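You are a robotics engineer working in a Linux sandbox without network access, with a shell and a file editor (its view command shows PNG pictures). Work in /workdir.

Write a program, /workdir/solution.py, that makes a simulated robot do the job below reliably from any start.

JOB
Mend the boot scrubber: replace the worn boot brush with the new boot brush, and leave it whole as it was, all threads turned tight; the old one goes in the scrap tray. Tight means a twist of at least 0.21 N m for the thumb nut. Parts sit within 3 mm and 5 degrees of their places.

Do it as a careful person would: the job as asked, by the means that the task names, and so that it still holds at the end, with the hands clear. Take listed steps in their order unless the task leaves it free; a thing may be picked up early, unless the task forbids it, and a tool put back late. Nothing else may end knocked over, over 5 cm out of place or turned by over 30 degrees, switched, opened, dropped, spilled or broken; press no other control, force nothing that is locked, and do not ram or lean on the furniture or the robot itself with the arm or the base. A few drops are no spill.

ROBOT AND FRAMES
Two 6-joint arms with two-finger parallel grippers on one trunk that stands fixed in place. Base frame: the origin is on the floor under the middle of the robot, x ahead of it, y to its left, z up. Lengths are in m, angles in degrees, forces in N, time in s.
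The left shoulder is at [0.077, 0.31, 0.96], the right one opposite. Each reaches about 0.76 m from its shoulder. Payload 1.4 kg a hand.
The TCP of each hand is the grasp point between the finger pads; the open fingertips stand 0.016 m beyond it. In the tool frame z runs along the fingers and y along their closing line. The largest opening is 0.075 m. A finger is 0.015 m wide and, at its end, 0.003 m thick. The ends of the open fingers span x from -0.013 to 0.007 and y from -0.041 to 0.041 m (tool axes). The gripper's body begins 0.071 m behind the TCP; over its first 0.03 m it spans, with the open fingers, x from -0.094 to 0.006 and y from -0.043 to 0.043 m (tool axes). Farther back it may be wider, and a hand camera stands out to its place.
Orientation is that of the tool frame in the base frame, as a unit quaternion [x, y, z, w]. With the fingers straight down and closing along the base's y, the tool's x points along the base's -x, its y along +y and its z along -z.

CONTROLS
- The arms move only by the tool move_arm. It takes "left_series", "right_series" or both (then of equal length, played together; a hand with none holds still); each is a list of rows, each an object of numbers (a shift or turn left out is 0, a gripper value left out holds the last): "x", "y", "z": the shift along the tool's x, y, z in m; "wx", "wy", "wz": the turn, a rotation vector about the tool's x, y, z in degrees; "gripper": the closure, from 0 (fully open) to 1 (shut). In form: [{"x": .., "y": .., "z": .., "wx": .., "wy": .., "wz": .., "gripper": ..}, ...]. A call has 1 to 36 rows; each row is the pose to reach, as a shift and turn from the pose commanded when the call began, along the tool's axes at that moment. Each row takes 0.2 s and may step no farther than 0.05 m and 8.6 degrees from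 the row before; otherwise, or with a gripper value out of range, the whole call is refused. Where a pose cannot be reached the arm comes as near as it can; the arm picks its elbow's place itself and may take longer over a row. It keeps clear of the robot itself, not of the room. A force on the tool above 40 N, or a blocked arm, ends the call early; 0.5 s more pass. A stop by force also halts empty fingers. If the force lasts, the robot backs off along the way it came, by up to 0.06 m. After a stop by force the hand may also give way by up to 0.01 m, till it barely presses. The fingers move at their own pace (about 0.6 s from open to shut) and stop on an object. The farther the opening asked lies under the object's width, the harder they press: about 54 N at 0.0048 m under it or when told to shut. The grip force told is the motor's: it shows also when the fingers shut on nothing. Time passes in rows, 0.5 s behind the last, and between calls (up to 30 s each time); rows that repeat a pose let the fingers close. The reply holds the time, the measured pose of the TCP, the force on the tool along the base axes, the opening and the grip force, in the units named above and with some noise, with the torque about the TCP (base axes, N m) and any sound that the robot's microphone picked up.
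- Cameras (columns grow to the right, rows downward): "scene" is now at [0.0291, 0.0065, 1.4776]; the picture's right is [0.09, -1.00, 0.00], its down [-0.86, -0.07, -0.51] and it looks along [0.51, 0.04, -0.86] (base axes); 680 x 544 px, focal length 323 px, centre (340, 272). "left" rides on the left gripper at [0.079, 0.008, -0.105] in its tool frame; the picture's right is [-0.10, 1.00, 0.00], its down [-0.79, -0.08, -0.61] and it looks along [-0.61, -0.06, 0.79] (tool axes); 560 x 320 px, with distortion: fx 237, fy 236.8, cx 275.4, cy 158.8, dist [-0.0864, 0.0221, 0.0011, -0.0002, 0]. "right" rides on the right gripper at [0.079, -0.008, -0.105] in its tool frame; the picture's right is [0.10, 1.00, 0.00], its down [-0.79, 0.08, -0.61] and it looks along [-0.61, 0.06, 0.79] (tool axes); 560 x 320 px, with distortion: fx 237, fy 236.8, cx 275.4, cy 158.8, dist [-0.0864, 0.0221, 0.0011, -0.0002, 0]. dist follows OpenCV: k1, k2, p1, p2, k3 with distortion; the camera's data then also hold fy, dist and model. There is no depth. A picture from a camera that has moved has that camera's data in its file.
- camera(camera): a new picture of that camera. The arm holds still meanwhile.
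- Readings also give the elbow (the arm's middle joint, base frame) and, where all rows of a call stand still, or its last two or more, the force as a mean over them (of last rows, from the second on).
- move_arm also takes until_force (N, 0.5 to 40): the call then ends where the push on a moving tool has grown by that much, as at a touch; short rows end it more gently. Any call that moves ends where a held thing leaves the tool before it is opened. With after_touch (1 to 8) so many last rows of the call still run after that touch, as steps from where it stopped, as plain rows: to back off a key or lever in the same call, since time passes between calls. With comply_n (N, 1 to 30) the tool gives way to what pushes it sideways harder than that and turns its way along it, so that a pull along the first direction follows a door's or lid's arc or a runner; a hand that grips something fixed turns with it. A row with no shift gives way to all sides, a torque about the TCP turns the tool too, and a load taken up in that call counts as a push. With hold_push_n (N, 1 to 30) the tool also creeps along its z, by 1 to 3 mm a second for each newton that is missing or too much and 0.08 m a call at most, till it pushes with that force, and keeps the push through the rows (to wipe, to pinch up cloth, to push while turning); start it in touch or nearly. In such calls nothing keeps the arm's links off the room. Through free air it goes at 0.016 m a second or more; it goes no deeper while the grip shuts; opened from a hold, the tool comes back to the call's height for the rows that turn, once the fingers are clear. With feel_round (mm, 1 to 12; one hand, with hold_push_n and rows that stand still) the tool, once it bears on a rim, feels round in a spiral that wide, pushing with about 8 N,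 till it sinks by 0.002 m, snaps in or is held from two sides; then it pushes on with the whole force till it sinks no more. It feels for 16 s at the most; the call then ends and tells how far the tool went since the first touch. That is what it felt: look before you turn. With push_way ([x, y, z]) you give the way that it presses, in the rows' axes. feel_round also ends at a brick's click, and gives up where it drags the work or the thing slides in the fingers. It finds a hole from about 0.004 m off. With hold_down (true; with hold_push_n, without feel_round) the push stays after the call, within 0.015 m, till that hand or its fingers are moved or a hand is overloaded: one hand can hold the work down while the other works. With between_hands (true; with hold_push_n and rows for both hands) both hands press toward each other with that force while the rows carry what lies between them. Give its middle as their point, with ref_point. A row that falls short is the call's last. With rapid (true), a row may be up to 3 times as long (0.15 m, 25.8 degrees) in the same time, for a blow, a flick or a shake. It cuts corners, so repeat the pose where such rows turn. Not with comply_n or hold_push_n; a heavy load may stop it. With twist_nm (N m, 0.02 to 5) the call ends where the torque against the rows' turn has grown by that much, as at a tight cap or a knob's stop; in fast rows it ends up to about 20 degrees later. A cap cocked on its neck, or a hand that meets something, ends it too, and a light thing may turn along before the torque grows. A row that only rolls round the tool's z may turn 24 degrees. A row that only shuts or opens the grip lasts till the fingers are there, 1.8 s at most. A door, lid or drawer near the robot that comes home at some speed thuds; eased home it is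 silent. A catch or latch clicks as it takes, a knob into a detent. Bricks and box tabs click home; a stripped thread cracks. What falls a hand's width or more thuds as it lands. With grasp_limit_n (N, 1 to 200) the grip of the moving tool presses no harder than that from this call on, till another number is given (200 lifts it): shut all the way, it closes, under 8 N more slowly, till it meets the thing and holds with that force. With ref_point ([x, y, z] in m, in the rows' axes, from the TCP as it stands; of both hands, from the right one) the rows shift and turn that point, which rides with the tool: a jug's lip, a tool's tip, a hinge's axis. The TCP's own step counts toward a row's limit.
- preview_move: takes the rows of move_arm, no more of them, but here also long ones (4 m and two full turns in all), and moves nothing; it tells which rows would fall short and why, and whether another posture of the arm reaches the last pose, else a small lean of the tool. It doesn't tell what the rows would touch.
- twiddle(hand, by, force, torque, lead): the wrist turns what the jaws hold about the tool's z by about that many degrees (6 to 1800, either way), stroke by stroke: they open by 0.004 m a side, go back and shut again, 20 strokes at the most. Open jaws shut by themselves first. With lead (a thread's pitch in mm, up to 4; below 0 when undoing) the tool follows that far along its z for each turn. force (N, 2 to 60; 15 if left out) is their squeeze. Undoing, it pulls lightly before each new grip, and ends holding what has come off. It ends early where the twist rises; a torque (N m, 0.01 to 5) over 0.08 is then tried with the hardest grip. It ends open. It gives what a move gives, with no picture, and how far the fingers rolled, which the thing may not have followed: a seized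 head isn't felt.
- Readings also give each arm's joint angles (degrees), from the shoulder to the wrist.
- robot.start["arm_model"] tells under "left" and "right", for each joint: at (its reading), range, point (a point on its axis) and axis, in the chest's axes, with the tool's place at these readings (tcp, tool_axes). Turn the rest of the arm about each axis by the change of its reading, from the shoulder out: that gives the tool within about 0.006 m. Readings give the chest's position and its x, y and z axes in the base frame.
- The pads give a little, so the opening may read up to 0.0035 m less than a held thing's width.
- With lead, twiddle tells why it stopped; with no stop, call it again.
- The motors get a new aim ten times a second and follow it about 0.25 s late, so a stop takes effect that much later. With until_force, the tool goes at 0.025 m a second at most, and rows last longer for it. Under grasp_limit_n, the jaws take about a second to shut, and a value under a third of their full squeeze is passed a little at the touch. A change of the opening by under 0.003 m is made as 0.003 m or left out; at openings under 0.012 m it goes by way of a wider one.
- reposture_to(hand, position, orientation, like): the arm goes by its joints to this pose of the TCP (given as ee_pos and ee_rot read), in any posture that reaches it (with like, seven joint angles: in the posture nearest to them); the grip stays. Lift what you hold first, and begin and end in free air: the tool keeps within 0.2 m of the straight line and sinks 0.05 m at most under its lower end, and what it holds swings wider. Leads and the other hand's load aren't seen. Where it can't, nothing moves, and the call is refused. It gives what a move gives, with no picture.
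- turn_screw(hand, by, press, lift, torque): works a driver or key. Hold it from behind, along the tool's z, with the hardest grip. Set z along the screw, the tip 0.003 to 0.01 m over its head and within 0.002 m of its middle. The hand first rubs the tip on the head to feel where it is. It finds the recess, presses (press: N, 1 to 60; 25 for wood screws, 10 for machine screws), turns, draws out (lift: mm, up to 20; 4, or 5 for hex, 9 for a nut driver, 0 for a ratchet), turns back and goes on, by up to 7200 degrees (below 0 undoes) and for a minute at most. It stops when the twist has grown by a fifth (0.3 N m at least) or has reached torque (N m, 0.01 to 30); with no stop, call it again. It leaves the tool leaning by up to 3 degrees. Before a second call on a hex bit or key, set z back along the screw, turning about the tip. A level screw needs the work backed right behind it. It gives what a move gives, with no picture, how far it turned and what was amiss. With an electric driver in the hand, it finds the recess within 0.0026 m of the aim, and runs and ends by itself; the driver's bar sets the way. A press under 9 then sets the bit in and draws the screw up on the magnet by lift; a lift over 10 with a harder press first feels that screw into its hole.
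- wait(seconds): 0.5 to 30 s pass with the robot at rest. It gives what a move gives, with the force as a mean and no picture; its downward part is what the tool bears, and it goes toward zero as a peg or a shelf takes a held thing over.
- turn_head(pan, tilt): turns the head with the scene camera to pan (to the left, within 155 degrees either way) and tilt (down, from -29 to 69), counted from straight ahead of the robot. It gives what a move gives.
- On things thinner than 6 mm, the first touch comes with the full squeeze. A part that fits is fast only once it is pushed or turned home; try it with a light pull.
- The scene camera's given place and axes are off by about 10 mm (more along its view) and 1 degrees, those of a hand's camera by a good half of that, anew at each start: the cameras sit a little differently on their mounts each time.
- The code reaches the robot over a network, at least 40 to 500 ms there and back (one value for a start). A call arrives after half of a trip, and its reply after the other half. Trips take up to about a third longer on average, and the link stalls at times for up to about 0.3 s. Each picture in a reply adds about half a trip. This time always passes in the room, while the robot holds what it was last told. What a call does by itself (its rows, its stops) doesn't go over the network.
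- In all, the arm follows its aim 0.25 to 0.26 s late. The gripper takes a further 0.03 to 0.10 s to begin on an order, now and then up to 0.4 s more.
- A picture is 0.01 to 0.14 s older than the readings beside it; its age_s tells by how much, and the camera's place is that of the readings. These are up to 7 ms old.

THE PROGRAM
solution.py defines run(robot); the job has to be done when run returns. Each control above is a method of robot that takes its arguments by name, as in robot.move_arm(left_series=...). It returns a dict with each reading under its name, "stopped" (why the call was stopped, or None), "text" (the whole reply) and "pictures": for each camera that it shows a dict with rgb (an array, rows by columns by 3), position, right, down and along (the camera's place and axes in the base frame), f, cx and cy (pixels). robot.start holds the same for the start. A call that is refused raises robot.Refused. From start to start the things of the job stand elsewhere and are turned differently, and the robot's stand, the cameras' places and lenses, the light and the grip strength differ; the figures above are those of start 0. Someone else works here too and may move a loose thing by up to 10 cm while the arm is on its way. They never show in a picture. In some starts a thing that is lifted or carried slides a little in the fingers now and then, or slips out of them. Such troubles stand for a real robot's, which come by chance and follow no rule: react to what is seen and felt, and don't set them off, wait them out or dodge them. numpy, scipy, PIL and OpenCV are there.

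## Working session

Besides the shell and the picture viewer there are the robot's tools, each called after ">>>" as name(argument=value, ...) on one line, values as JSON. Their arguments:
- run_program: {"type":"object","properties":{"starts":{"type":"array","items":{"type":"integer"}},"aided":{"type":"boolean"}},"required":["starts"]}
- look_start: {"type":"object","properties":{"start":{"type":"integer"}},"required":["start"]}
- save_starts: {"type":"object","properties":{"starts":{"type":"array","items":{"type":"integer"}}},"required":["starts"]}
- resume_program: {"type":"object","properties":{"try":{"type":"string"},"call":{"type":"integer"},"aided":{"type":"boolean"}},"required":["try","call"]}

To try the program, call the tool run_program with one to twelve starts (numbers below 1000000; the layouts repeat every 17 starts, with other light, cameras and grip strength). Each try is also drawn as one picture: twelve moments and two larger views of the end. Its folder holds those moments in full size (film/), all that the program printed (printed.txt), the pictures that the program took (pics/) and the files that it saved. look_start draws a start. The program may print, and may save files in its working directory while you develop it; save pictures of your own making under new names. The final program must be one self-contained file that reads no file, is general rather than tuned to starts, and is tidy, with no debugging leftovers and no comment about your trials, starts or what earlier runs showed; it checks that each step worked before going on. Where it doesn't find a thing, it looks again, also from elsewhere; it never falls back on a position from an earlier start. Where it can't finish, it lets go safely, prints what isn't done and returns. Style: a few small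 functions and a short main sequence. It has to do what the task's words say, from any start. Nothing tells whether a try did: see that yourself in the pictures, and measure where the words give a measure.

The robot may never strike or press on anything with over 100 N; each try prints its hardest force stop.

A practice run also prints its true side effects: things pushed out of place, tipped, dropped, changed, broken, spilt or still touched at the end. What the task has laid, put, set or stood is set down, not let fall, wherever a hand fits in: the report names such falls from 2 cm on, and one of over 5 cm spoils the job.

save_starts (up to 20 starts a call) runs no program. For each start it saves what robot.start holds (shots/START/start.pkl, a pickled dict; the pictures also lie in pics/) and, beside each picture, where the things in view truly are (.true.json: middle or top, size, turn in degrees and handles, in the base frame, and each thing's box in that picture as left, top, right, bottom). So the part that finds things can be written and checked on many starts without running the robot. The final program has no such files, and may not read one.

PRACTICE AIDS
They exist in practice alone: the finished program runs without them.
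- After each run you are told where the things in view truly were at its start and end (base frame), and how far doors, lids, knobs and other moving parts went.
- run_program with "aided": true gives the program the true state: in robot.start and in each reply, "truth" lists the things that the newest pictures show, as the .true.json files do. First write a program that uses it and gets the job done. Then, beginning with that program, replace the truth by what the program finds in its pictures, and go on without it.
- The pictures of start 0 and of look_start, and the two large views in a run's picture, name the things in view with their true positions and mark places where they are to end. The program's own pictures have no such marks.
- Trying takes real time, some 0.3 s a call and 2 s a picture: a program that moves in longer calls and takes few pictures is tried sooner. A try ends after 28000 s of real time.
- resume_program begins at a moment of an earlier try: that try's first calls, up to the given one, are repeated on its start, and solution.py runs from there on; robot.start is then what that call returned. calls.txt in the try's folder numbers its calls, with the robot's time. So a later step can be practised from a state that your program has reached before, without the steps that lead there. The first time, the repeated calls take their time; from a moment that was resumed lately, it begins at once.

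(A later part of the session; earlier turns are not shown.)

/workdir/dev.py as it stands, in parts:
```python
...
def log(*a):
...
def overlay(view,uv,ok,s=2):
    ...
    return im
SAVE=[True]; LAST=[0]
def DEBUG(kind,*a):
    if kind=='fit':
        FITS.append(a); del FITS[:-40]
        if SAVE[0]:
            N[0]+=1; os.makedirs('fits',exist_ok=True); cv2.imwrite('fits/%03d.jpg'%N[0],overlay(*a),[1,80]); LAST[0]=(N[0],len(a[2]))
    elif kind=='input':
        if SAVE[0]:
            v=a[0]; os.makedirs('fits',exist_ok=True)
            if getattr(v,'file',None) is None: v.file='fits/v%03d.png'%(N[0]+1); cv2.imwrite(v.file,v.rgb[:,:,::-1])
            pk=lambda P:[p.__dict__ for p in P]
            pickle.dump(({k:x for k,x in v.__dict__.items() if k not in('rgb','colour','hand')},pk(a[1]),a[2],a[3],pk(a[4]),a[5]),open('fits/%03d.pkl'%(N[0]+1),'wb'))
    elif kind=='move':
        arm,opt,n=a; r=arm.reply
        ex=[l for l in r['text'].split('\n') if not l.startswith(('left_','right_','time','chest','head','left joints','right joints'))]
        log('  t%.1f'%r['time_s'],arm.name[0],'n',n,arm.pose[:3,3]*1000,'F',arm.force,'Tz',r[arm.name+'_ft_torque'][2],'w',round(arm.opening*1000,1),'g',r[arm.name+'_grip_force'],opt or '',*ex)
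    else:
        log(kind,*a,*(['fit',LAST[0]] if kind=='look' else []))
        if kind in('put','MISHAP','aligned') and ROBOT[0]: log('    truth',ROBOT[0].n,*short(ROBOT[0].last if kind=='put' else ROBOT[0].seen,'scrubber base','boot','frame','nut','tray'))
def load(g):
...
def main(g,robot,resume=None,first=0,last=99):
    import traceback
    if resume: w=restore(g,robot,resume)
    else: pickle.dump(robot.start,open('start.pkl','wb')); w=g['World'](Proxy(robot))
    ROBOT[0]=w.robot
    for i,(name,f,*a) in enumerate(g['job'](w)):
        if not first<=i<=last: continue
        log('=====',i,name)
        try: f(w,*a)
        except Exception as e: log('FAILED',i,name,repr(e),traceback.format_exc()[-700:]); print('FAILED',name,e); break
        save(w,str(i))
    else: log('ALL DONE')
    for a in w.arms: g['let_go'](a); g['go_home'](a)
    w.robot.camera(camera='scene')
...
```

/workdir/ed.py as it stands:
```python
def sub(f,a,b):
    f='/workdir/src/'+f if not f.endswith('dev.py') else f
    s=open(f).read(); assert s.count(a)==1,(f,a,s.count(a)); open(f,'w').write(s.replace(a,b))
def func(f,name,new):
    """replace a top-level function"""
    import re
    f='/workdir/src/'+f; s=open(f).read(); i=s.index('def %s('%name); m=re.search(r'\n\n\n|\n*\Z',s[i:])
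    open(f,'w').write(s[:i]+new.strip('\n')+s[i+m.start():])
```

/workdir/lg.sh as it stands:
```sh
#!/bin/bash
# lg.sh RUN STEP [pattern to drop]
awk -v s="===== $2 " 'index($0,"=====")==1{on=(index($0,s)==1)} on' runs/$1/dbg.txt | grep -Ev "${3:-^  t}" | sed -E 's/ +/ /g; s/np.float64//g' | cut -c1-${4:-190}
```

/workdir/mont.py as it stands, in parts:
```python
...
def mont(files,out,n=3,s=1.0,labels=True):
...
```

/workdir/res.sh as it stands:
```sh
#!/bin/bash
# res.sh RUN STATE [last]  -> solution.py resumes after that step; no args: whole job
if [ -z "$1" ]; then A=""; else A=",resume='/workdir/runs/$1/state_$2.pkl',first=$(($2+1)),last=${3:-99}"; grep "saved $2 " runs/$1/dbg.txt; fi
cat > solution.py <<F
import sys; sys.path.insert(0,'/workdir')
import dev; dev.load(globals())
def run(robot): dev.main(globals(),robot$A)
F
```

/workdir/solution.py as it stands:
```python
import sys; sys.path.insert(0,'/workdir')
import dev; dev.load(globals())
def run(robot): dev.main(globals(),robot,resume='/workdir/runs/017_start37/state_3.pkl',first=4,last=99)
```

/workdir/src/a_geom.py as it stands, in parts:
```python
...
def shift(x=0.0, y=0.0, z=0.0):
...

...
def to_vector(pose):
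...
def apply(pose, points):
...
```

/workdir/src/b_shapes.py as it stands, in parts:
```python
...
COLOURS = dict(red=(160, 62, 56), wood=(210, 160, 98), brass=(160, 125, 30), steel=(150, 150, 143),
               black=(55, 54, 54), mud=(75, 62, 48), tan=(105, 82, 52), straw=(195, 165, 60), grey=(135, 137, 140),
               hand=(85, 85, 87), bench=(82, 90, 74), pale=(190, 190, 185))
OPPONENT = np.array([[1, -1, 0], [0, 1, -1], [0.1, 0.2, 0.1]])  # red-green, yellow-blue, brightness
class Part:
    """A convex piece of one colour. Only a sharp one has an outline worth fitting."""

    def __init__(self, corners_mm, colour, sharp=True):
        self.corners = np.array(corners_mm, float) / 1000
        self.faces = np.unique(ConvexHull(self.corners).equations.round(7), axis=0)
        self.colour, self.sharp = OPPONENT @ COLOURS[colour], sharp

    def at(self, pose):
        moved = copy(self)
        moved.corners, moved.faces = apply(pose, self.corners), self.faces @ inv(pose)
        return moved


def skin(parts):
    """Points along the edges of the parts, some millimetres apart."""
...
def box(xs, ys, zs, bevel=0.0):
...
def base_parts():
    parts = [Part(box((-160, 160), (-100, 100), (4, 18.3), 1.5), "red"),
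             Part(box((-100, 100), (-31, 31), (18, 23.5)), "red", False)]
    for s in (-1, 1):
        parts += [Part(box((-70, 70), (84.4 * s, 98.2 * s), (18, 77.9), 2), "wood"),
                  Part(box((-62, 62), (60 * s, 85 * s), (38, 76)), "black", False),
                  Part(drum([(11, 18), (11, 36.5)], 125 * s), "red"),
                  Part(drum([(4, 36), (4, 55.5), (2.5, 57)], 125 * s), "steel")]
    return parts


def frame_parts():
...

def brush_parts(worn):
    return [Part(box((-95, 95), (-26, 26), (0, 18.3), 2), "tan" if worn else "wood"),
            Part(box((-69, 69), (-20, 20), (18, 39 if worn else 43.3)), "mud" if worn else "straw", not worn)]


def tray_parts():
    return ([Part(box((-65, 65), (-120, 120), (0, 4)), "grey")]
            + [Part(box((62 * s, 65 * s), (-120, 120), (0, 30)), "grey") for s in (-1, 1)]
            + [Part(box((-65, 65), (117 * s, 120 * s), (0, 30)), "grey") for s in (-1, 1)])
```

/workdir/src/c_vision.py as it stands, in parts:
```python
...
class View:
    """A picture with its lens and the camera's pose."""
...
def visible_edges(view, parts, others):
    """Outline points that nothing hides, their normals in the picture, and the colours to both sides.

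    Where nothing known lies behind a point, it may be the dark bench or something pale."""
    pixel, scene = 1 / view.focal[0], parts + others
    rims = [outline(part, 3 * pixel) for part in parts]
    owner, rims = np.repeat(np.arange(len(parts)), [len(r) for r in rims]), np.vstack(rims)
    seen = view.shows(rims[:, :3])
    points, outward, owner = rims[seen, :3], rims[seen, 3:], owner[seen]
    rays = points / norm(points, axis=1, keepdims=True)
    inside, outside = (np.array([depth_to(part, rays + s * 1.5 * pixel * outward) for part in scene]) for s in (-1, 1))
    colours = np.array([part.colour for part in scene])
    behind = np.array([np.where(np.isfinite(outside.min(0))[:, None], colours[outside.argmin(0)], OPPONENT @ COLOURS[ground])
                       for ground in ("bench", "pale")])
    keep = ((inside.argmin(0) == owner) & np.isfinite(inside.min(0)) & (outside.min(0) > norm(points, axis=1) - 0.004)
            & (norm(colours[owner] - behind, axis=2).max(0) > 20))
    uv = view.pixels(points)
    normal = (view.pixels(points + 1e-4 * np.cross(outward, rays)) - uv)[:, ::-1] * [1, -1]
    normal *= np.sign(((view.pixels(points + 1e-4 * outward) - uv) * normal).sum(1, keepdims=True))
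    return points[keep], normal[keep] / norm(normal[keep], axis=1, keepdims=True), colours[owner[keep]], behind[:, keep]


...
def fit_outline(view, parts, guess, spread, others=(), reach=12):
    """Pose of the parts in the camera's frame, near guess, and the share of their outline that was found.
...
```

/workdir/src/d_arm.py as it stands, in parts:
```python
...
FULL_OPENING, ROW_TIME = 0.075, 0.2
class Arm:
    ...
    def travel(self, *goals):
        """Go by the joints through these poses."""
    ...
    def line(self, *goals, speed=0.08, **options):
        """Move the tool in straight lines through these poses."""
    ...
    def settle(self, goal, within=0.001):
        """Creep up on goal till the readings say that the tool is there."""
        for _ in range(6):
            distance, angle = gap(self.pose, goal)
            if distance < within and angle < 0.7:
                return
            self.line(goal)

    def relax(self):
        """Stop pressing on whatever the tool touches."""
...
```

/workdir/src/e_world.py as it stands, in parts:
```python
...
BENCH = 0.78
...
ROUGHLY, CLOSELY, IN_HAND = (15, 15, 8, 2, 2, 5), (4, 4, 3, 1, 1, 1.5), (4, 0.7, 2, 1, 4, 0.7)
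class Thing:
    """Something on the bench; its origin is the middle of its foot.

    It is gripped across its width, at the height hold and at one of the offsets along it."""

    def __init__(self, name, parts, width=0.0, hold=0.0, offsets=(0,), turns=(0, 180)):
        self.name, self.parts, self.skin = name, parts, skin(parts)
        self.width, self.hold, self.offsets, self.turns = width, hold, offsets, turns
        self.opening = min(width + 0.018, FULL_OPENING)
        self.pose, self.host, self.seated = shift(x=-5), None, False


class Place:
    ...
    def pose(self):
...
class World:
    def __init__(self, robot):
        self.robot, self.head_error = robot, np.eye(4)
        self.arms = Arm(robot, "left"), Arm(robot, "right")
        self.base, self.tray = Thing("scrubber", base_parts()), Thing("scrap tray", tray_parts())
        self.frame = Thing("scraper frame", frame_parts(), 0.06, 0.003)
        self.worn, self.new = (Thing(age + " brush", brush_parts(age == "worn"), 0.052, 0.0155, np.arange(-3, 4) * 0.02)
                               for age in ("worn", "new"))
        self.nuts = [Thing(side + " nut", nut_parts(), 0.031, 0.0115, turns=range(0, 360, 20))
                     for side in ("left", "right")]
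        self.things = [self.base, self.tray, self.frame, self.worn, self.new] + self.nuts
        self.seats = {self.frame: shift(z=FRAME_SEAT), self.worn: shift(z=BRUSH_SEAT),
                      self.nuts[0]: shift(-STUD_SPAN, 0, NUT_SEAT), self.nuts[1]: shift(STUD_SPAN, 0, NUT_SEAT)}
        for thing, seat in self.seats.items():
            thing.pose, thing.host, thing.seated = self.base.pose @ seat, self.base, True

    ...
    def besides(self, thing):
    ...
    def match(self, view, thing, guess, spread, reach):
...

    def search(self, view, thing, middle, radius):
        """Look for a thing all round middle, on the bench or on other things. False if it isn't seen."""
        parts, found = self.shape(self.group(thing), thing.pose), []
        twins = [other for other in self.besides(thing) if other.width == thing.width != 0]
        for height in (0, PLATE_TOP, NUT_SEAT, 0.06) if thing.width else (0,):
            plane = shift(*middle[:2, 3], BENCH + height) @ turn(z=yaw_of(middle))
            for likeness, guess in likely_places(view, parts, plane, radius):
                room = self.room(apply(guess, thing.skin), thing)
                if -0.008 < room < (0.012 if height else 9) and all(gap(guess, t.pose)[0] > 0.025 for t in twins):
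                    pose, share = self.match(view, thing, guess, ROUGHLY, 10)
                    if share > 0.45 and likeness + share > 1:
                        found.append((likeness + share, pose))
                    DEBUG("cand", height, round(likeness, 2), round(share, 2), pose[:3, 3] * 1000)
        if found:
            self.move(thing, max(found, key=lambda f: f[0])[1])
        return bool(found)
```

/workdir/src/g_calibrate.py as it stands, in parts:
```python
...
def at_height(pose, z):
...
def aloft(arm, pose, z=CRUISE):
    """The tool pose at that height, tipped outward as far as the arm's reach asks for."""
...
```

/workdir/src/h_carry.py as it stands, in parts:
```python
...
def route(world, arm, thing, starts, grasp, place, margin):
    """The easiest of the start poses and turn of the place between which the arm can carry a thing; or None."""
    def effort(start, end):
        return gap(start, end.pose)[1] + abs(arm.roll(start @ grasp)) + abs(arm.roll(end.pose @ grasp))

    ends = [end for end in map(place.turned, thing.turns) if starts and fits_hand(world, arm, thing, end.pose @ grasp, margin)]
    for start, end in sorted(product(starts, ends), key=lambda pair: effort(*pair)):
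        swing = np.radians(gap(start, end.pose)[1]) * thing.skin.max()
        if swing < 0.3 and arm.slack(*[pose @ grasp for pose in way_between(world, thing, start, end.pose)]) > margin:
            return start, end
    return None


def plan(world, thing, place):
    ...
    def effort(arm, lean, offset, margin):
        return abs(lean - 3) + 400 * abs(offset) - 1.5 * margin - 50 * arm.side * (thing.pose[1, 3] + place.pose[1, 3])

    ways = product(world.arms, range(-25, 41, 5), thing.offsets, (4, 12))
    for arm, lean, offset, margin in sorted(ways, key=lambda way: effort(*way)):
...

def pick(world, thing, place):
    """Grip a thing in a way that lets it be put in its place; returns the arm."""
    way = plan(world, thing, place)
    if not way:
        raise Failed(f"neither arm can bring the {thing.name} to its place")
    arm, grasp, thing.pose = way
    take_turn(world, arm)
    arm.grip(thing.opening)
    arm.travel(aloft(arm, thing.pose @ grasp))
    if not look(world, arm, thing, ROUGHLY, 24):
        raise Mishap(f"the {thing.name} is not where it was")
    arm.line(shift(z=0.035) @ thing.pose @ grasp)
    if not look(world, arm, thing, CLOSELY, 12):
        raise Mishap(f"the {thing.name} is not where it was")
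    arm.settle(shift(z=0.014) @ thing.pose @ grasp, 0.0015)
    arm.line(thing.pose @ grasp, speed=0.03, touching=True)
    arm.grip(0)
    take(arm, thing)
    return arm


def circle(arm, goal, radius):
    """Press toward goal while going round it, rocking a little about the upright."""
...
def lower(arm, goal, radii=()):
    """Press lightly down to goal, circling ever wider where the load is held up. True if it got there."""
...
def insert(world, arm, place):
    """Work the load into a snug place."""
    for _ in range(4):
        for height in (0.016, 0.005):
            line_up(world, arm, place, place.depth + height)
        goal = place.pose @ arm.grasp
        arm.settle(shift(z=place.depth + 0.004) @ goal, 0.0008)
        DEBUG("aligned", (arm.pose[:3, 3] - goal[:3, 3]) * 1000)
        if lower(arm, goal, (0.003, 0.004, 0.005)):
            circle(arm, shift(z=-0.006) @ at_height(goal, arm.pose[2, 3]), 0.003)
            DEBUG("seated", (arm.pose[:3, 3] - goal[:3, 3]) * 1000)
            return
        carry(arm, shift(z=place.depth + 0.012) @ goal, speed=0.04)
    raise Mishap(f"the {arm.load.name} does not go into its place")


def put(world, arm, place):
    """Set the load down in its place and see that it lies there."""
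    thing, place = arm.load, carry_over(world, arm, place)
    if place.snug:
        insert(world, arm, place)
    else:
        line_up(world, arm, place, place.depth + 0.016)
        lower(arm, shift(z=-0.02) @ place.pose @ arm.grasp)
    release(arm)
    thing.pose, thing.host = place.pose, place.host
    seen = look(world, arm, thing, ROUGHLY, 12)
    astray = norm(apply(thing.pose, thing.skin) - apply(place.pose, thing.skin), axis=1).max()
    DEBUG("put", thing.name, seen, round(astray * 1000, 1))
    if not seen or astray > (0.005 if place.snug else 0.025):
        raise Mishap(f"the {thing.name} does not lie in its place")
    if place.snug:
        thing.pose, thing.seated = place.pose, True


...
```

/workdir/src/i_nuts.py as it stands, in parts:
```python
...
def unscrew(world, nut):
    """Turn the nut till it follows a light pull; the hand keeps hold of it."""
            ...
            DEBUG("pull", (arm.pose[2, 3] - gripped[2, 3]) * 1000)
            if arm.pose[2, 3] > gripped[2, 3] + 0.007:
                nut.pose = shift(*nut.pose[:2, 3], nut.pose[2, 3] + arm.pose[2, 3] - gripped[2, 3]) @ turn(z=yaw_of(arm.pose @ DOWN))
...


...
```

View /workdir/tmp/m.png

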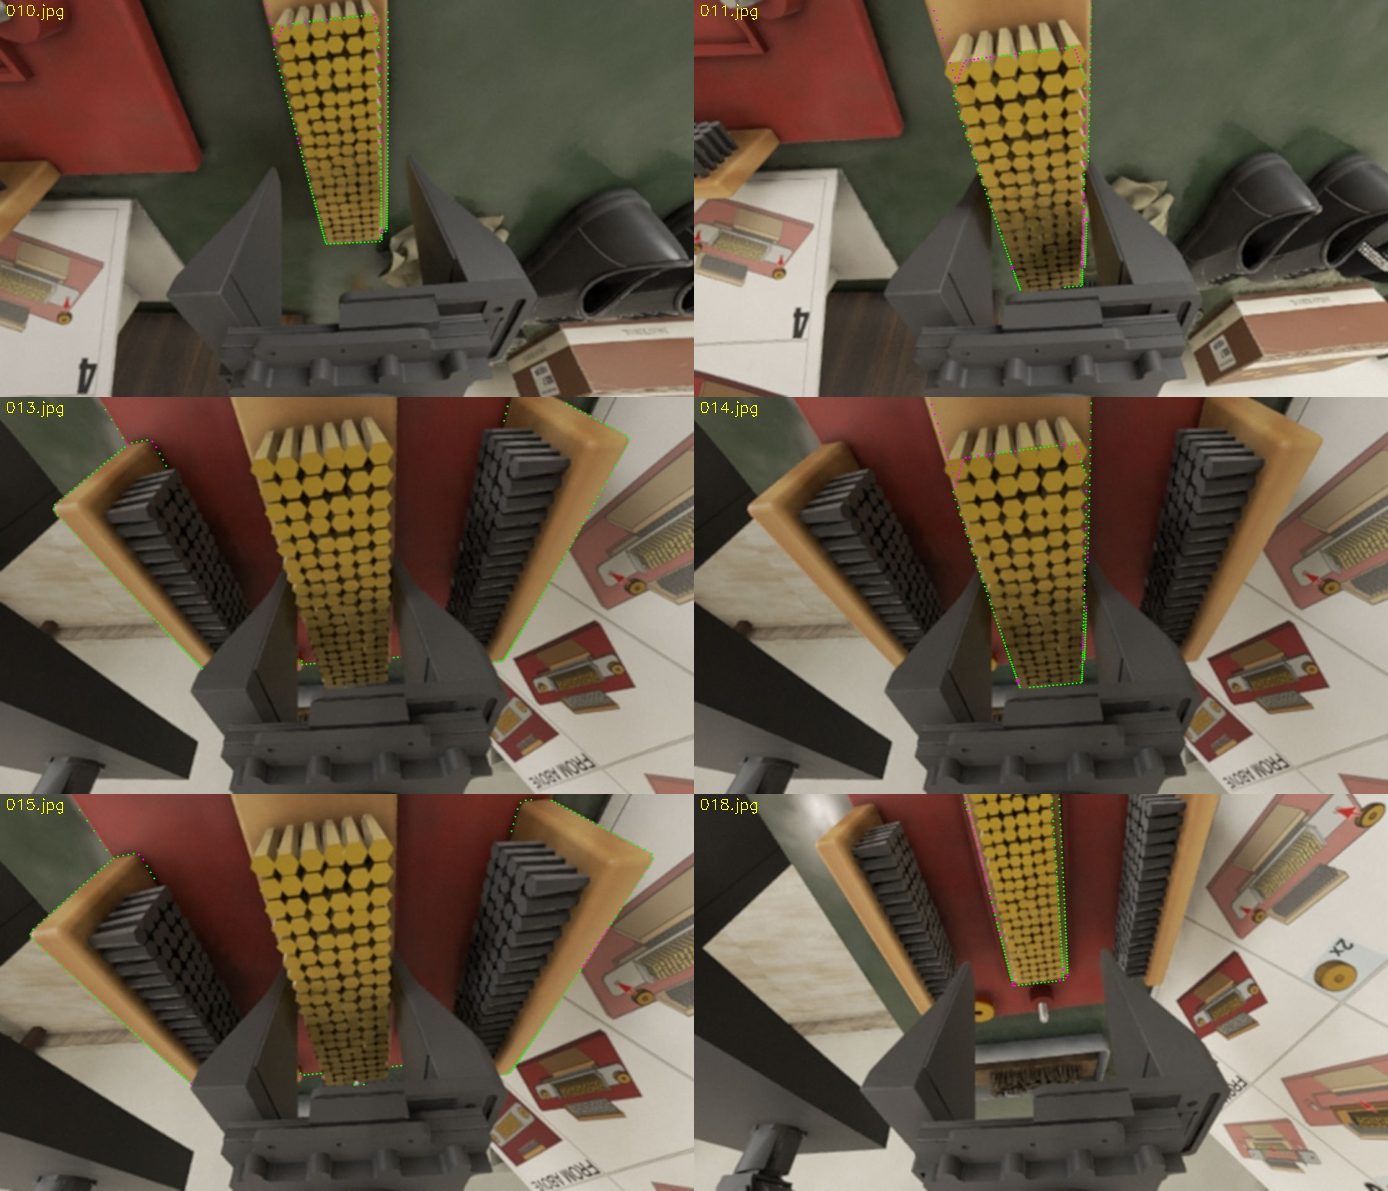

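```bash
cd /workdir; grep -l "feel_round" runs/*/solution.py *.py 2>/dev/null; grep -h -i "spiral\|felt\|feel" runs/*/printed.txt runs/*/dbg.txt 2>/dev/null | cut -c1-330 | head -8; ./lg.sh 018_start37 5 '^  t|^look|truth' 150 | sed -n '/MISHAP/,$p' | head -30
```

```text
runs/010_start10/solution.py
runs/011_start10/solution.py
  t239.5 l n 2 [370.84 222.38 855.21] F [-5.   1.2  8.7] Tz 0.0 w 32.3 g 16.5 {'hold_push_n': 6, 'feel_round': 5, 'push_way': [0, 0, 1]} the left tool went since the first touch: [0.001, 0.0007, -0.0008]
felt 161 79.1 [(382, 220, 845, -46.0, 4)]
  t243.9 l n 2 [364.45 220.56 844.31] F [-8.2  3.8  8.2] Tz -0.04 w 31.7 g 55.8 {'hold_push_n': 6, 'feel_round': 5, 'push_way': [0, 0, 1]} the left tool went since the first touch: [0.0003, 0.0002, -0.0024]
felt 165 79.0 [(375, 219, 836, -44.0, 0)]
MISHAP the new brush does not lie in its place
cand 0 0.51 0.75 [472.39 34.63 780.77]
cand 0 0.42 0.27 [429.09 109.02 779.47]
cand 0 0.37 0.12 [448.62 83.24 780.67]
cand 0 0.36 0.0 [368.15 141.86 780. ]
cand 0 0.35 0.12 [472.34 3.9 779.9 ]
cand 0 0.33 0.02 [605.42 29.43 779.36]
cand 0.0183 0.51 0.7 [459.98 34.09 805.06]
cand 0.0183 0.44 0.18 [416.13 108.91 797.86]
cand 0.0183 0.38 0.08 [437.48 88.3 797.93]
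cand 0.0183 0.34 0.0 [368.15 141.86 798.3 ]
cand 0.0183 0.34 0.13 [455.99 68.47 797.03]
cand 0.0183 0.32 0.04 [592.54 28.59 798.88]
cand 0.04 0.49 0.7 [459.16 35.94 808.17]
cand 0.04 0.44 0.1 [414.25 111.86 821.23]
cand 0.04 0.34 0.11 [437.08 87.95 819.29]
cand 0.04 0.31 0.0 [368.77 138.83 820. ]
cand 0.04 0.3 0.09 [466.22 3.38 819.84]
cand 0.04 0.27 0.08 [462.82 69.4 821.87]
cand 0.06 0.46 0.65 [437.88 60.02 844.86]
cand 0.06 0.44 0.09 [404.5 107.02 839.48]
cand 0.06 0.38 0.13 [431.27 75.15 839.07]
FAILED 5 fit the new brush Failed('neither arm can bring the new brush to its place') Traceback (most recent call last):
 File "/workdir/dev.py", line 80, in main
 try: f(w,*a)
 ~^^^^^^
 File "joined", line 971, in bring
 File "joined", line 837, in pick
<run_path>.Failed: neither arm can bring the new brush to its place
```

```bash
cd /workdir; ls runs/006_start3 runs/007_start10 runs/012_start1 runs/014_start10 | tr '\n' ' '; sed -n 1,60p runs/006_start3/solution.py | cut -c1-170
```

```text
runs/006_start3: calls.txt dbg.txt film film.png log.pkl pics printed.txt solution.py  runs/007_start10: calls.txt dbg.txt film film.png pics printed.txt solution.py  runs/012_start1: calls.txt dbg.txt film film.png fits pics printed.txt solution.py state_left.pkl state_right.pkl  runs/014_start10: calls.txt dbg.txt film film.png fits pics printed.txt solution.py state_frame.pkl state_new.pkl state_worn.pkl views.pkl import sys; sys.path.insert(0,'/workdir')
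import dev,pickle; dev.load(globals())
def away(arm):
    return shift(0.40,0.3*arm.side,1.15)@turn(y=-80)@DOWN
def home(arm): return shift(0.27,0.3*arm.side,1.0)@DOWN
def cal_fingers(arm):
    arm.travel([arm.solve(home(arm)),arm.solve(away(arm))])
    for opening in (0.075,0.02,0.075):
        arm.grip(opening); view=arm.snap()
        cam,q=fit_outline(view,[p for p in hand_parts(arm.opening,arm.side)],inv(arm.mount),(5,5,5,.5,.5,.5),reach=24 if opening==0.075 else 6,ground='wall')
        log('mount',q,to_vector(inv(arm.mount)@inv(cam))*1000); arm.mount=inv(cam)
    arm.travel([arm.solve(home(arm))])
def assembly():
    out=[]
    for parts,M in ((base_parts(),np.eye(4)),(frame_parts(),shift(z=.037)),(nut_parts(),shift(.125,0,.04)),(nut_parts(),shift(-.125,0,.04)),(brush_parts(True)[1:],shift(z
        for p in parts:
            n=Part(apply(M,p.corners)*1000,'red',p.sharp); n.colour=p.colour; out.append(n)
    return out
def see(arm,B,parts,reach=12,spread=(20,20,20,6,6,6)):
    view=arm.snap(); M,q=fit_outline(view,parts,inv(view.pose)@B,spread,arm.parts_in_view(),reach)
    return M,q,view
def calibrate(arm,B,parts):
    obs=[]; B0=B
    for u,v,z,lean,roll in ((.08,-.06,.16,15,0),(.16,-.02,.14,15,-50),(.10,-.03,.14,35,25),(.125,0,.11,10,-25)):
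        p=apply(B,[-u*arm.side,v,z]); az=np.degrees(np.arctan2(*(p[:2]-arm.points[0,:2])[::-1]))
        while True:
            G=shift(*p)@turn(z=az)@turn(y=-lean)@turn(z=roll*arm.side)@DOWN
            if arm.slack(G)>3: break
            lean+=5
        arm.travel([arm.solve(G)])
        M,q,view=see(arm,B,parts,30 if not obs else 16)
        obs.append((arm.joints,arm.mount@M))
        def res(x):
            Bx=B0@from_vector(x[6:])
            return np.r_[np.ravel([to_vector(inv(S)@inv(arm.forward(j+x[:6])[0])@Bx)/([.001]*3+[.004]*3) for j,S in obs]),x[:6]/.03,x[6:]/[.02,.02,.002,.001,.001,.03]]
        r=least_squares(res,np.zeros(12)); arm.offsets=r.x[:6]; B=B0@from_vector(r.x[6:])
        log('cal',q,np.degrees(arm.offsets),r.x[6:]*1000,np.abs(r.fun[:-12]).max())
    return B

def run(robot):
    arm=Arm(robot,'left'); rng=np.random.default_rng(0); L=[]
    G=shift(.42,.2,.92)@turn(z=-20)@turn(y=-10)@DOWN
    arm.travel([arm.solve(home(arm))]); arm.travel([arm.solve(G)]); q0=arm.solve(G)
    def go(tag,P):
        a,j=arm.aim,arm.joints; arm.send(P); L.append((tag,a,j,arm.aim,arm.joints,arm.force))
    for k in range(4): go('still',[arm.aim])
    d=np.zeros(6)
    for k in range(60):
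        d=np.where(rng.random(6)<0.35,rng.choice([-1,1],6),np.sign(d))*rng.uniform(0.05,0.6,6)
        d=np.where(abs(arm.aim-q0)>0.04,-np.sign(arm.aim-q0)*abs(d),d)
        go('step',[arm.aim+np.radians(d)])
    for k in range(16):
        q=q0+np.radians(rng.normal(0,1,6)); w=np.radians([.6,1.2,-1.2,1,.6,1])
        go('dither',[q+w*a for a in ([1.5,-1.2,1,-.8,.6,-.4,.2,0] if k%2 else [1.2,1.2,-.9,-.9,.6,.6,-.3,-.3,0])])
    pickle.dump(L,open('log.pkl','wb'))
```

```bash
cd /workdir; python - <<'E'
from ed import *
sub('b_shapes.py','''    """A convex piece of one colour. Only a sharp one has an outline worth fitting."""''','''    """A convex piece of one colour, or of any (None). Only a sharp one has an outline worth fitting."""''')
sub('b_shapes.py','OPPONENT @ COLOURS[colour], sharp','OPPONENT @ COLOURS.get(colour, [np.nan] * 3), sharp')
sub('b_shapes.py','straw=(195, 165, 60)','straw=(185, 145, 45)')
func('b_shapes.py','brush_parts','''
def brush_parts(worn):
    board = box((-95, 95), (-26, 26), (0, 18.3), 2)
    if worn:
        return [Part(board, "tan"), Part(box((-69, 69), (-20, 20), (18, 39)), "mud", False)]
    return [Part(board, "wood"), Part(box((-69, 69), (-20, 20), (18, 43)), None, False),
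            Part(box((-69, 69), (-20, 20), (43, 43.3)), "straw")]
''')
sub('b_shapes.py','''             Part(box((-100, 100), (-31, 31), (18, 23.5)), "red", False)]''','''             Part(box((-140, 140), (-80, 80), (-20, 18)), None, False),
             Part(box((-100, 100), (-31, 31), (18, 23.5)), "red", False)]''')
sub('c_vision.py','''    behind = np.array([np.where(np.isfinite(outside.min(0))[:, None], colours[outside.argmin(0)], OPPONENT @ COLOURS[ground])
                       for ground in ("bench", "pale")])
''','''    behind = np.where(np.isfinite(outside.min(0))[:, None], colours[outside.argmin(0)], np.nan)
    behind = np.array([np.where(np.isnan(behind), OPPONENT @ COLOURS[ground], behind) for ground in ("bench", "pale")])
''')
sub('dev.py',"        ex=[l for l","        MOVES.append((arm.name,arm.aim,arm.joints,n,opt,arm.load and arm.load.name,arm.closure,arm.force,r['time_s']))\n        ex=[l for l")
sub('dev.py',"SAVE=[True];","MOVES=[]; SAVE=[True];")
sub('dev.py',"    for a in w.arms: g['let_go']","    pickle.dump(MOVES,open('moves.pkl','wb'))\n    for a in w.arms: g['let_go']")
E
cat >> off.py <<'E'
def fit_input(run,n):
    d,P,guess,spread,O,reach=pickle.load(open(f'/workdir/runs/{run}/fits/{n:03d}.pkl','rb'))
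    v=View.__new__(View); v.__dict__.update(d); v.rgb=cv2.imread(f'/workdir/runs/{run}/'+d['file'])[:,:,::-1].copy()
    v.colour=cv2.GaussianBlur((v.rgb@OPPONENT.T).astype(np.float32),(0,0),.6)
    def mk(d): p=Part.__new__(Part); p.__dict__.update(d); return p
    return v,[mk(p) for p in P],guess,spread,[mk(p) for p in O],reach
def vec(M): return to_vector(M)*([1000]*3+[57.3]*3)
E
cat > tmp/a.py <<'E'
import sys; sys.path.insert(0,'/workdir')
from off import *
import mont
ims=[]; last=None
for n in(9,10,11,14,16,18):
    v,P,g,sp,O,r=fit_input('018_start37',n)
    for d in(0,-.004,.004):
        p,s=fit_outline(v,brush_parts(False),g@shift(d),ROUGHLY if n in(9,10,18) else (8,.7,2,1,4,.7),O,24); log(n,round(s,2),vec(inv(g)@p),(v.pose@p)[:3,3]*1000)
    ims.append(dev.overlay(*dev.FITS[-1]))
mont.mont(ims[:4],'tmp/m.png',2,0.62)
E
python tmp/a.py
```

```text
9 0.65 [10.72  9.07  0.08  0.09 -0.24 -0.02] [515.   282.03 781.88]
9 0.64 [10.62  9.09  0.21  0.15 -0.17 -0.02] [514.9  282.03 782.  ]
9 0.65 [10.83  9.05 -0.05  0.03 -0.3   0.  ] [515.11 282.03 781.74]
10 0.89 [ 0.14  3.74  0.96  3.26 -0.5   0.01] [521.07 286.91 777.65]
10 0.88 [ 0.17  3.71  0.94  3.23 -0.52  0.01] [521.1  286.9  777.62]
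10 0.87 [4.49 3.76 0.53 3.4  1.96 0.16] [525.34 287.73 777.16]
11 0.73 [ 1.35  1.06 -1.35 -0.43 -1.01  0.38] [518.97 287.02 859.9 ]
11 0.75 [ 1.34  1.01 -1.17 -0.58 -1.07  0.39] [518.99 286.95 860.07]
11 0.73 [ 8.16  1.08 -1.15 -0.39 -0.58  0.43] [525.67 288.26 859.91]
14 0.85 [-2.22 -0.59  0.79 -0.97 -0.21 -0.23] [458.98  22.98 823.81]
14 0.84 [-2.25 -0.58  0.8  -0.97 -0.2  -0.23] [458.98  23.01 823.82]
14 0.78 [ 2.85 -0.7   0.26 -0.98  1.55 -0.12] [459.17  17.91 823.31]
16 0.87 [-2.44 -0.28  0.75 -0.65 -0.28 -0.02] [458.59  25.2  811.89]
16 0.87 [-2.43 -0.26  0.74 -0.6  -0.28  0.01] [458.61  25.19 811.88]
16 0.84 [ 2.32 -0.56  0.41 -0.99  1.63 -0.06] [458.62  20.43 811.55]
18 0.55 [-2.73 -0.03 -1.28 -0.18  1.71  0.04] [459.78  25.59 798.86]
18 0.95 [-15.64   0.15   9.84   2.53   0.86   0.65] [459.08  38.49 809.96]
18 0.64 [3.3  0.56 6.87 2.22 0.7  0.58] [460.77  19.62 807.02]
```

View /workdir/tmp/m.png

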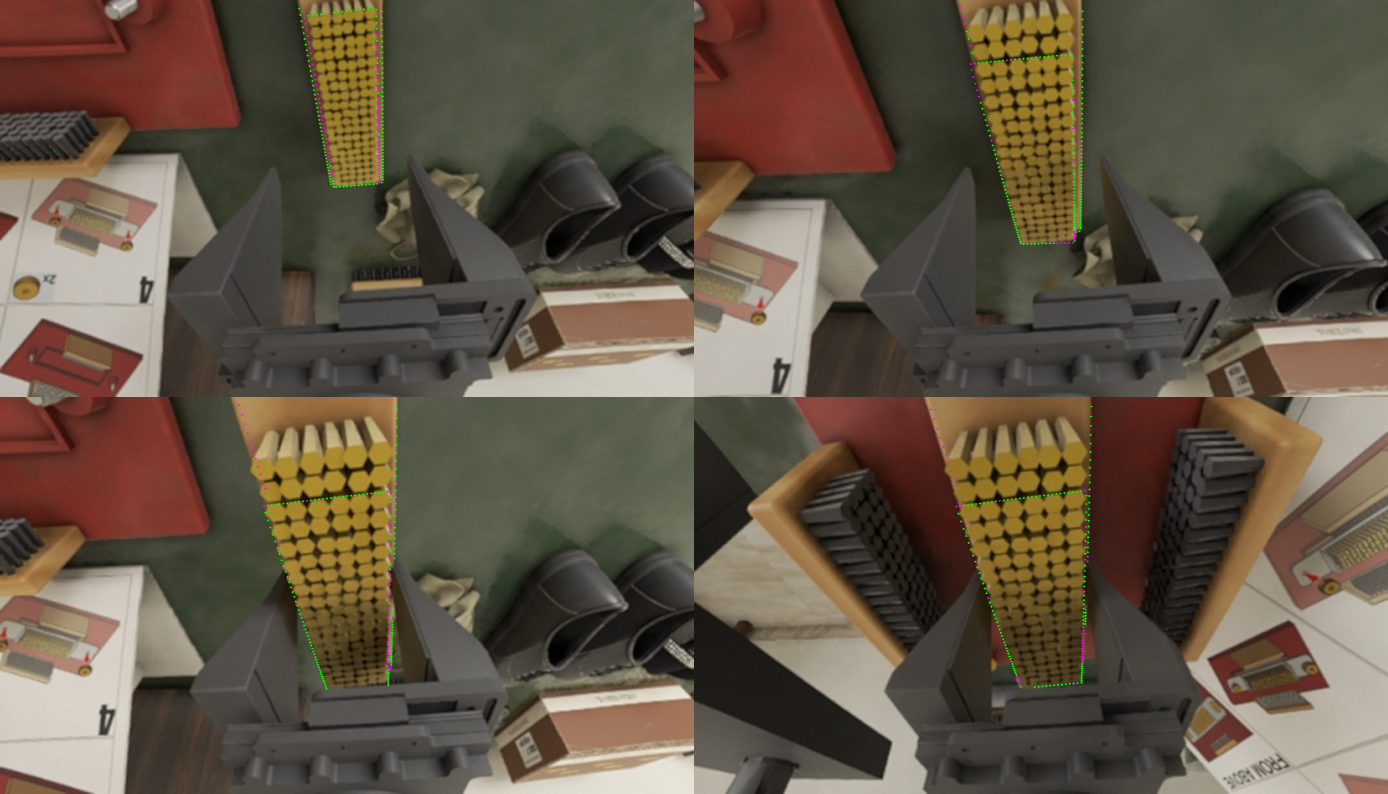

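```bash
cd /workdir; python - <<'E'
from ed import *
sub('b_shapes.py','(18, 43)), None, False)','(18, 43)), "stalk", False)')
sub('b_shapes.py','straw=(185, 145, 45), ','straw=(185, 145, 45), stalk=(210, 190, 135),\n               ')
sub('b_shapes.py','grey=(135, 137, 140),\n               hand','grey=(135, 137, 140), hand')
sub('b_shapes.py','(-20, 18)), None, False)','(-20, 18)), "bench", False)')
sub('b_shapes.py','''of one colour, or of any (None). Only''','''of one colour. Only''')
sub('b_shapes.py','OPPONENT @ COLOURS.get(colour, [np.nan] * 3), sharp','OPPONENT @ COLOURS[colour], sharp')
sub('c_vision.py','''    behind = np.where(np.isfinite(outside.min(0))[:, None], colours[outside.argmin(0)], np.nan)
    behind = np.array([np.where(np.isnan(behind), OPPONENT @ COLOURS[ground], behind) for ground in ("bench", "pale")])
''','''    behind = np.array([np.where(np.isfinite(outside.min(0))[:, None], colours[outside.argmin(0)], OPPONENT @ COLOURS[ground])
                       for ground in ("bench", "pale")])
''')
sub('e_world.py','''    It is gripped across its width, at the height hold and at one of the offsets along it."""''','''    It is gripped across its width, at the height hold and at one of the offsets along it, the first if possible."""''')
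sub('e_world.py','''frame_parts(), 0.06, 0.003)
        self.worn, self.new = (Thing(age + " brush", brush_parts(age == "worn"), 0.052, 0.0155, np.arange(-3, 4) * 0.02)
                               for age in ("worn", "new"))
''','''frame_parts(), 0.06, 0.003, (-0.012, 0.0))
        self.worn = Thing("worn brush", brush_parts(True), 0.052, 0.0155, (0.0, -0.02, 0.02, -0.04, 0.04, -0.06, 0.06))
        self.new = Thing("new brush", brush_parts(False), 0.052, 0.0155, (-0.035, -0.05, -0.02, 0.0))
''')
sub('e_world.py','''        self.opening = min(width + 0.018, FULL_OPENING)''','''        self.opening, self.size = min(width + 0.018, FULL_OPENING), self.skin.max()''')
sub('h_carry.py','* thing.skin.max()','* thing.size')
sub('e_world.py','''                room = self.room(apply(guess, thing.skin), thing)
                if -0.008 < room < (0.012 if height else 9) and all(gap(guess, t.pose)[0] > 0.025 for t in twins):
                    pose, share = self.match(view, thing, guess, ROUGHLY, 10)
                    if share > 0.45 and likeness + share > 1:
''','''                if self.may_lie(thing, guess, 0.012):
                    pose, share = self.match(view, thing, guess, ROUGHLY, 10)
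                    if share > 0.45 and likeness + share > 1 and self.may_lie(thing, pose, 0.007):
''')
sub('e_world.py','''        twins = [other for other in self.besides(thing) if other.width == thing.width != 0]
''','')
sub('e_world.py','''    def search(self''','''    def may_lie(self, thing, pose, doubt):
        """Whether a thing could rest at this pose: on something, in nothing, and not where its twin is."""
        room = self.room(apply(pose, thing.skin), thing)
        twins = [other for other in self.besides(thing) if other.width == thing.width != 0]
        return (-doubt < room and min(room, pose[2, 3] - BENCH - 0.01) < doubt
                and all(gap(pose, twin.pose)[0] > 0.025 for twin in twins))

    def search(self''')
sub('h_carry.py','''        return abs(lean - 3) + 400 * abs(offset) - 1.5 * margin - 50 * arm.side * (thing.pose[1, 3] + place.pose[1, 3])

    ways = product(world.arms, range(-25, 41, 5), thing.offsets, (4, 12))''','''        far = arm.side * (thing.pose[1, 3] + place.pose[1, 3])
        return abs(lean - 3) + 700 * abs(offset - thing.offsets[0]) + {12: 0, 4: 12, 1: 200}[margin] - 50 * far

    ways = product(world.arms, range(-25, 41, 5), thing.offsets, (12, 4, 1))''')
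sub('h_carry.py','''def pick(world''','''def viewpoint(thing, grasp, height):
    """A tool pose over the grasp, drawn back so that the hand's camera shows the thing's near end."""
    return shift(z=height) @ thing.pose @ shift(-4 * height * thing.size) @ grasp


def pick(world''')
sub('h_carry.py','''    arm.travel(aloft(arm, thing.pose @ grasp))
''','''    arm.travel(aloft(arm, viewpoint(thing, grasp, 0.1)))
''')
sub('h_carry.py','''    arm.line(shift(z=0.035) @ thing.pose @ grasp)
''','''    arm.line(viewpoint(thing, grasp, 0.035))
''')
sub('h_carry.py','''    thing.pose, thing.host = place.pose, place.host
''','''    thing.pose, thing.host = place.pose, place.host
    arm.travel(aloft(arm, viewpoint(thing, arm.grasp, 0.1)))
''')
sub('h_carry.py','''        if lower(arm, goal, (0.003, 0.004, 0.005)):
            circle(arm, shift(z=-0.006) @ at_height(goal, arm.pose[2, 3]), 0.003)
''','''        if lower(arm, goal, arm.load.width * np.array([0.09, 0.12, 0.15])):
            circle(arm, shift(z=-0.006) @ at_height(goal, arm.pose[2, 3]), arm.load.width * 0.11)
''')
sub('h_carry.py','''        arm.settle(shift(z=place.depth + 0.004) @ goal, 0.0008)
''','''        arm.settle(shift(z=place.depth + 0.004) @ goal, 0.001)
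''')
sub('d_arm.py','''            self.line(goal)

''','''            self.line(goal, speed=max(0.02, distance * 1.5))

''')
sub('i_nuts.py','gripped[2, 3] + 0.007:','gripped[2, 3] + 0.005:')
E
./res.sh 018_start37 4; python -c "import solution"
```

```text
== saved 4 call 241
```

>>> resume_program(try="018_start37", call=241, aided=true)

```text
start 37: the program ran to its end; ended at 650 s after 172 calls; force stops 0; side effects: none; picture: runs/019_start37/film.png
truly, at the start (base frame, m): scrubber base middle [0.452, 0.017, 0.819], turned -87.0 degrees; new boot brush middle [0.511, 0.273, 0.802], turned 10.0 degrees; scraper frame middle [0.452, 0.017, 0.828], turned -87.0 degrees; thumb nut middle [0.444, 0.142, 0.828], turned -87.0 degrees; thumb nut middle [0.459, -0.108, 0.828], turned -87.0 degrees; worn boot brush middle [0.452, 0.017, 0.818], turned -87.0 degrees; scrap top [0.432, -0.292, 0.784], turned -89.0 degrees; scrap tray middle [0.432, -0.292, 0.795], turned -89.0 degrees; right bench drawer middle [0.456, -0.237, 0.662], slid to 0.0 (shut 0.0, open 0.33); scrubber leaflet middle [0.69, -0.092, 0.913], turned -87.0 degrees; middle bench drawer middle [0.456, 0.27, 0.662], slid to 0.0 (shut 0.0, open 0.33)
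truly, at the end (base frame, m): scrubber base middle [0.452, 0.017, 0.819], turned -86.0 degrees; new boot brush middle [0.451, 0.017, 0.821], turned -86.0 degrees; scraper frame middle [0.452, 0.016, 0.828], turned -86.0 degrees; thumb nut middle [0.375, 0.138, 0.807], turned -140.0 degrees; thumb nut middle [0.393, -0.113, 0.807], turned -146.0 degrees; worn boot brush middle [0.445, -0.296, 0.803], turned 180.0 degrees; scrap top [0.432, -0.292, 0.784], turned -89.0 degrees; scrap tray middle [0.432, -0.292, 0.795], turned -89.0 degrees; middle bench drawer middle [0.456, 0.27, 0.662], slid to 0.0 (shut 0.0, open 0.33); right bench drawer middle [0.456, -0.237, 0.662], slid to 0.0 (shut 0.0, open 0.33); sole brush middle [0.6, -0.43, 0.797], turned -70.0 degrees
truly, parts that move: right bench drawer slides from 0 (shut) to 330 (open) mm: 0 at the start, 0 to 0 on the way, 0 at the end; middle bench drawer slides from 0 (shut) to 330 (open) mm: 0 at the start, 0 to 0 on the way, 0 at the end; left small cupboard door turns from 0 (shut) to 112 (open) degrees: 0 at the start, 0 to 0 on the way, 0 at the end; right small cupboard door turns from 0 (shut) to 112 (open) degrees: 0 at the start, 0 to 0 on the way, 0 at the end; left bench drawer slides from 0 (shut) to 330 (open) mm: 0 at the start, 0 to 0 on the way, 0 at the end
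Trying again: the scraper frame does not lie in its place.
FAILED put the scraper frame back the scraper frame is nowhere to be seen
```

```bash
cd /workdir; cat > lg.sh <<'E'
#!/bin/bash
# lg.sh RUN STEP [pattern to drop] [width]
awk -v s="===== $2 " 'index($0,"=====")==1{on=(index($0,s)==1)} on' runs/$1/dbg.txt | grep -Ev "${3:-^  t}" | sed -E "s/ +/ /g; s/np.float64//g; s/'//g; s/, /,/g; s/([0-9]\.[0-9])[0-9]+([] ])/\1\2/g3; s/scrubber /scr/; s/scraper f/fra/; s/new boot /new/; s/worn boot/wor/; s/thumb nut/nut/g; s/\.0,/,/g" | cut -c1-${4:-190}
E
./lg.sh 019_start37 5;  ./lg.sh 019_start37 6 | sed '/MISHAP/q'
```

```text
===== 5 fit the new brush
plan new brush left 5 -0.035 15.343660768831654 -53.22703803352762
look new brush 0.83 [ 7.48 8.2 1.8 -0.9 0.5 -0.2] fit (1,185)
look new brush 0.83 [ 1.33 2.1 -1.2 0.6 0.0 0.3] fit (2,194)
look new brush 0.81 [ 0.17 0.6 -2.5 -1.6 1.0 0.0] fit (3,162)
look scr0.96 [-3.87 9.0 0.8 -1.6 -1.2 -0.6] fit (4,131)
look scr0.89 [ 0.99 -1.0 -0.1 0.0 -0.1 -0.2] fit (5,153)
look new brush 0.9 [-0.29 -0.23 0.8 -0.6 -0.2 -0.0] fit (6,156)
look scr0.85 [0.37 0.5 0.9 0.2 0.0 0.0] fit (7,170)
look new brush 0.73 [ 0.01 -0.0 1.1 -0.4 -0.5 0.0] fit (8,145)
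aligned [-0.45 -0.62 10.2]
 truth 262 (scr,451,17,819,-86,0) (new,450,15,829,-87,2) (fra,347,351,791,-90,0) (nut,375,138,807,-140,0) (nut,393,-113,807,-146,0) (wor,445,-296,803,180,0) (scrap tra,432,-292,795,-89,0)
lower 4.2 [ 1.54 -0.68 5.7]
lower -1.8 [ 0.77 -2.41 5.6 ]
lower -0.7 [ 0.39 -3.62 4.1]
lower -4.0 [ 1.56 -1.79 3.8]
lower -1.2 [ 0.49 -4.21 4.2]
lower -4.0 [ 1.76 -2.21 4.0]
lower 0.4 [3.12 0.31 6. ]
lower -4.0 [3.12 0.31 5.7]
look scr0.89 [ 0.08 -0.4 -0.5 -0.2 -0.1 0.0] fit (9,152)
look new brush 0.89 [-0.05 -0.1 0.0 -0.2 -0.0 0.0] fit (10,144)
look scr0.86 [-0.35 0.3 -0.0 0.2 0.1 -0.0] fit (11,170)
look new brush 0.75 [ 0.05 -0.0 0.2 -0.1 -0.1 0.0] fit (12,145)
aligned [ 0.49 0.58 10.2]
 truth 283 (scr,452,17,819,-86,0) (new,450,16,828,-87,2) (fra,347,351,791,-90,0) (nut,375,138,807,-140,0) (nut,393,-113,807,-146,0) (wor,445,-296,803,180,0) (scrap tra,432,-292,795,-89,0)
lower 4.2 [-0.2 -0.04 7.22]
lower -1.8 [0.47 1.88 4.5]
lower -4.0 [-0.4 0.36 4.43]
lower -2.0 [-1. 0.54 3.34]
lower -4.0 [-0.12 2.06 3.4]
lower -2.3 [-0.3 0.45 3.12]
lower -4.0 [-0.4 0.35 3.02]
lower -2.6 [0.02 0.79 3.2]
lower -4.0 [0.09 0.67 3.3]
look scr0.85 [ 0.3 0.02 0.6 -0.1 -0.1 -0.0] fit (13,158)
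look new brush 0.88 [-0.19 -0.0 -0.0 -0.3 0.4 0.2 ] fit (14,145)
look scr0.84 [-1.7 1.11 -1. 0.0 0.0 0.4] fit (15,165)
look new brush 0.74 [-0.06 0.0 -0.0 -0.0 0.0 0.0] fit (16,145)
aligned [-0.2 -0.08 9.22]
 truth 304 (scr,452,17,819,-86,0) (new,451,15,827,-86,3) (fra,347,351,791,-90,0) (nut,375,138,807,-140,0) (nut,393,-113,807,-146,0) (wor,445,-296,803,180,0) (scrap tra,432,-292,795,-89,0)
lower 3.2 [-1.08 -1.01 7.5]
lower -2.8 [ 0.4 -0.18 6.65]
lower -1.0 [-0.19 0.71 3.7]
lower -4.0 [-1.07 -0.61 3.5]
lower -1.7 [0. 0.61 3.85]
lower -4.0 [-0.09 0.61 3.4]
lower -1.4 [-0.09 0.4 3.78]
lower -4.0 [-0.19 0.4 3.56]
look scr0.87 [-0.09 0.3 -0.0 -0.1 -0.1 -0.1] fit (17,157)
look new brush 0.89 [ 0.04 -0.0 -0.0 -0.1 -0.0 0.0] fit (18,145)
look scr0.82 [-0.29 -0.0 0.9 0.1 0.1 0.1] fit (19,175)
look new brush 0.72 [ 0.14 0.1 0.2 0.0 -0.1 0.0] fit (20,145)
aligned [ 2.61 -0.25 10.7]
 truth 334 (scr,452,17,819,-86,0) (new,454,16,830,-86,3) (fra,347,351,791,-90,0) (nut,375,138,807,-140,0) (nut,393,-113,807,-146,0) (wor,445,-296,803,180,0) (scrap tra,432,-292,795,-89,0)
lower 4.8 [-0.36 -0.98 6.7]
lower -1.2 [-0.55 -1.09 5.9]
lower -2.1 [-1.14 -0.81 3.2]
lower -4.0 [-0.17 0.92 2.7]
seated [-0.06 0.32 3.4]
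look scr0.78 [-0.14 -0.6 0.5 -0.1 -0.0 -0.1] fit (21,394)
look new brush 0.84 [-1.51 -0.4 3.2 0.2 0. 0.0] fit (22,199)
put new brush True 3.7
 truth 345 (scr,452,17,819,-86,0) (new,451,17,821,-86,0) (fra,347,351,791,-90,0) (nut,375,138,807,-140,0) (nut,393,-113,807,-146,0) (wor,445,-296,803,180,0) (scrap tra,432,-292,795,-89,0)
== saved 5 call 345
===== 6 put the frarame back
plan frarame left 10 -0.012 -103.92174693275894 -53.02125185860814
look frarame 0.97 [-0.64 -0.8 3.6 -0.2 1.3 -0.1] fit (23,218)
look frarame 0.97 [ 2.01 -0.1 -1.4 -0.0 -0.0 -0.2] fit (24,265)
look frarame 0.92 [ 1.1 0.73 -1.0 -0.1 -0.3 -0.0] fit (25,269)
look scr0.79 [ 1.26 -0.4 -0.6 1.2 0.1 0.2] fit (26,289)
look scr0.79 [ 0.51 0.9 1. 0.3 -0.2 0.2] fit (27,300)
look frarame 0.79 [1.18 0.2 0.5 0.4 0.6 0.0] fit (28,250)
look scr0.8 [-2. 0.39 -1.05 -0.5 0.3 0.1 ] fit (29,297)
look frarame 0.8 [-0.94 0. 0.67 -0.1 -0.6 0.0] fit (30,252)
aligned [-0.26 -0.47 30.2]
 truth 377 (scr,452,17,819,-86,0) (new,451,17,821,-86,0) (fra,451,17,855,-86,1) (nut,375,138,807,-140,0) (nut,393,-113,807,-146,0) (wor,445,-296,803,180,0) (scrap tra,432,-292,795,-89,0)
lower 24.2 [ 0.45 -0.97 25.1]
lower 18.2 [ 2.44 0.16 21.2]
lower 12.2 [ 0.57 -2.08 19.7]
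lower 7.4 [-0.42 -0.4 8.73]
lower 1.4 [0.47 1.22 3.8]
lower -4.0 [-0.12 0.6 2.35]
seated [0.87 0.22 4.0]
look scr0.69 [ 1.52 -0.7 0.6 -0.3 -0.4 -0.1] fit (31,394)
look frarame 0.9 [ 3.55 0.32 3.7 -0.2 1.6 -0.1 ] fit (32,159)
put frarame True 8.8
 truth 390 (scr,452,17,819,-86,0) (new,451,17,821,-86,0) (fra,452,16,828,-86,0) (nut,375,138,807,-140,0) (nut,393,-113,807,-146,0) (wor,445,-296,803,180,0) (scrap tra,432,-292,795,-89,0)
MISHAP the frarame does not lie in its place
```

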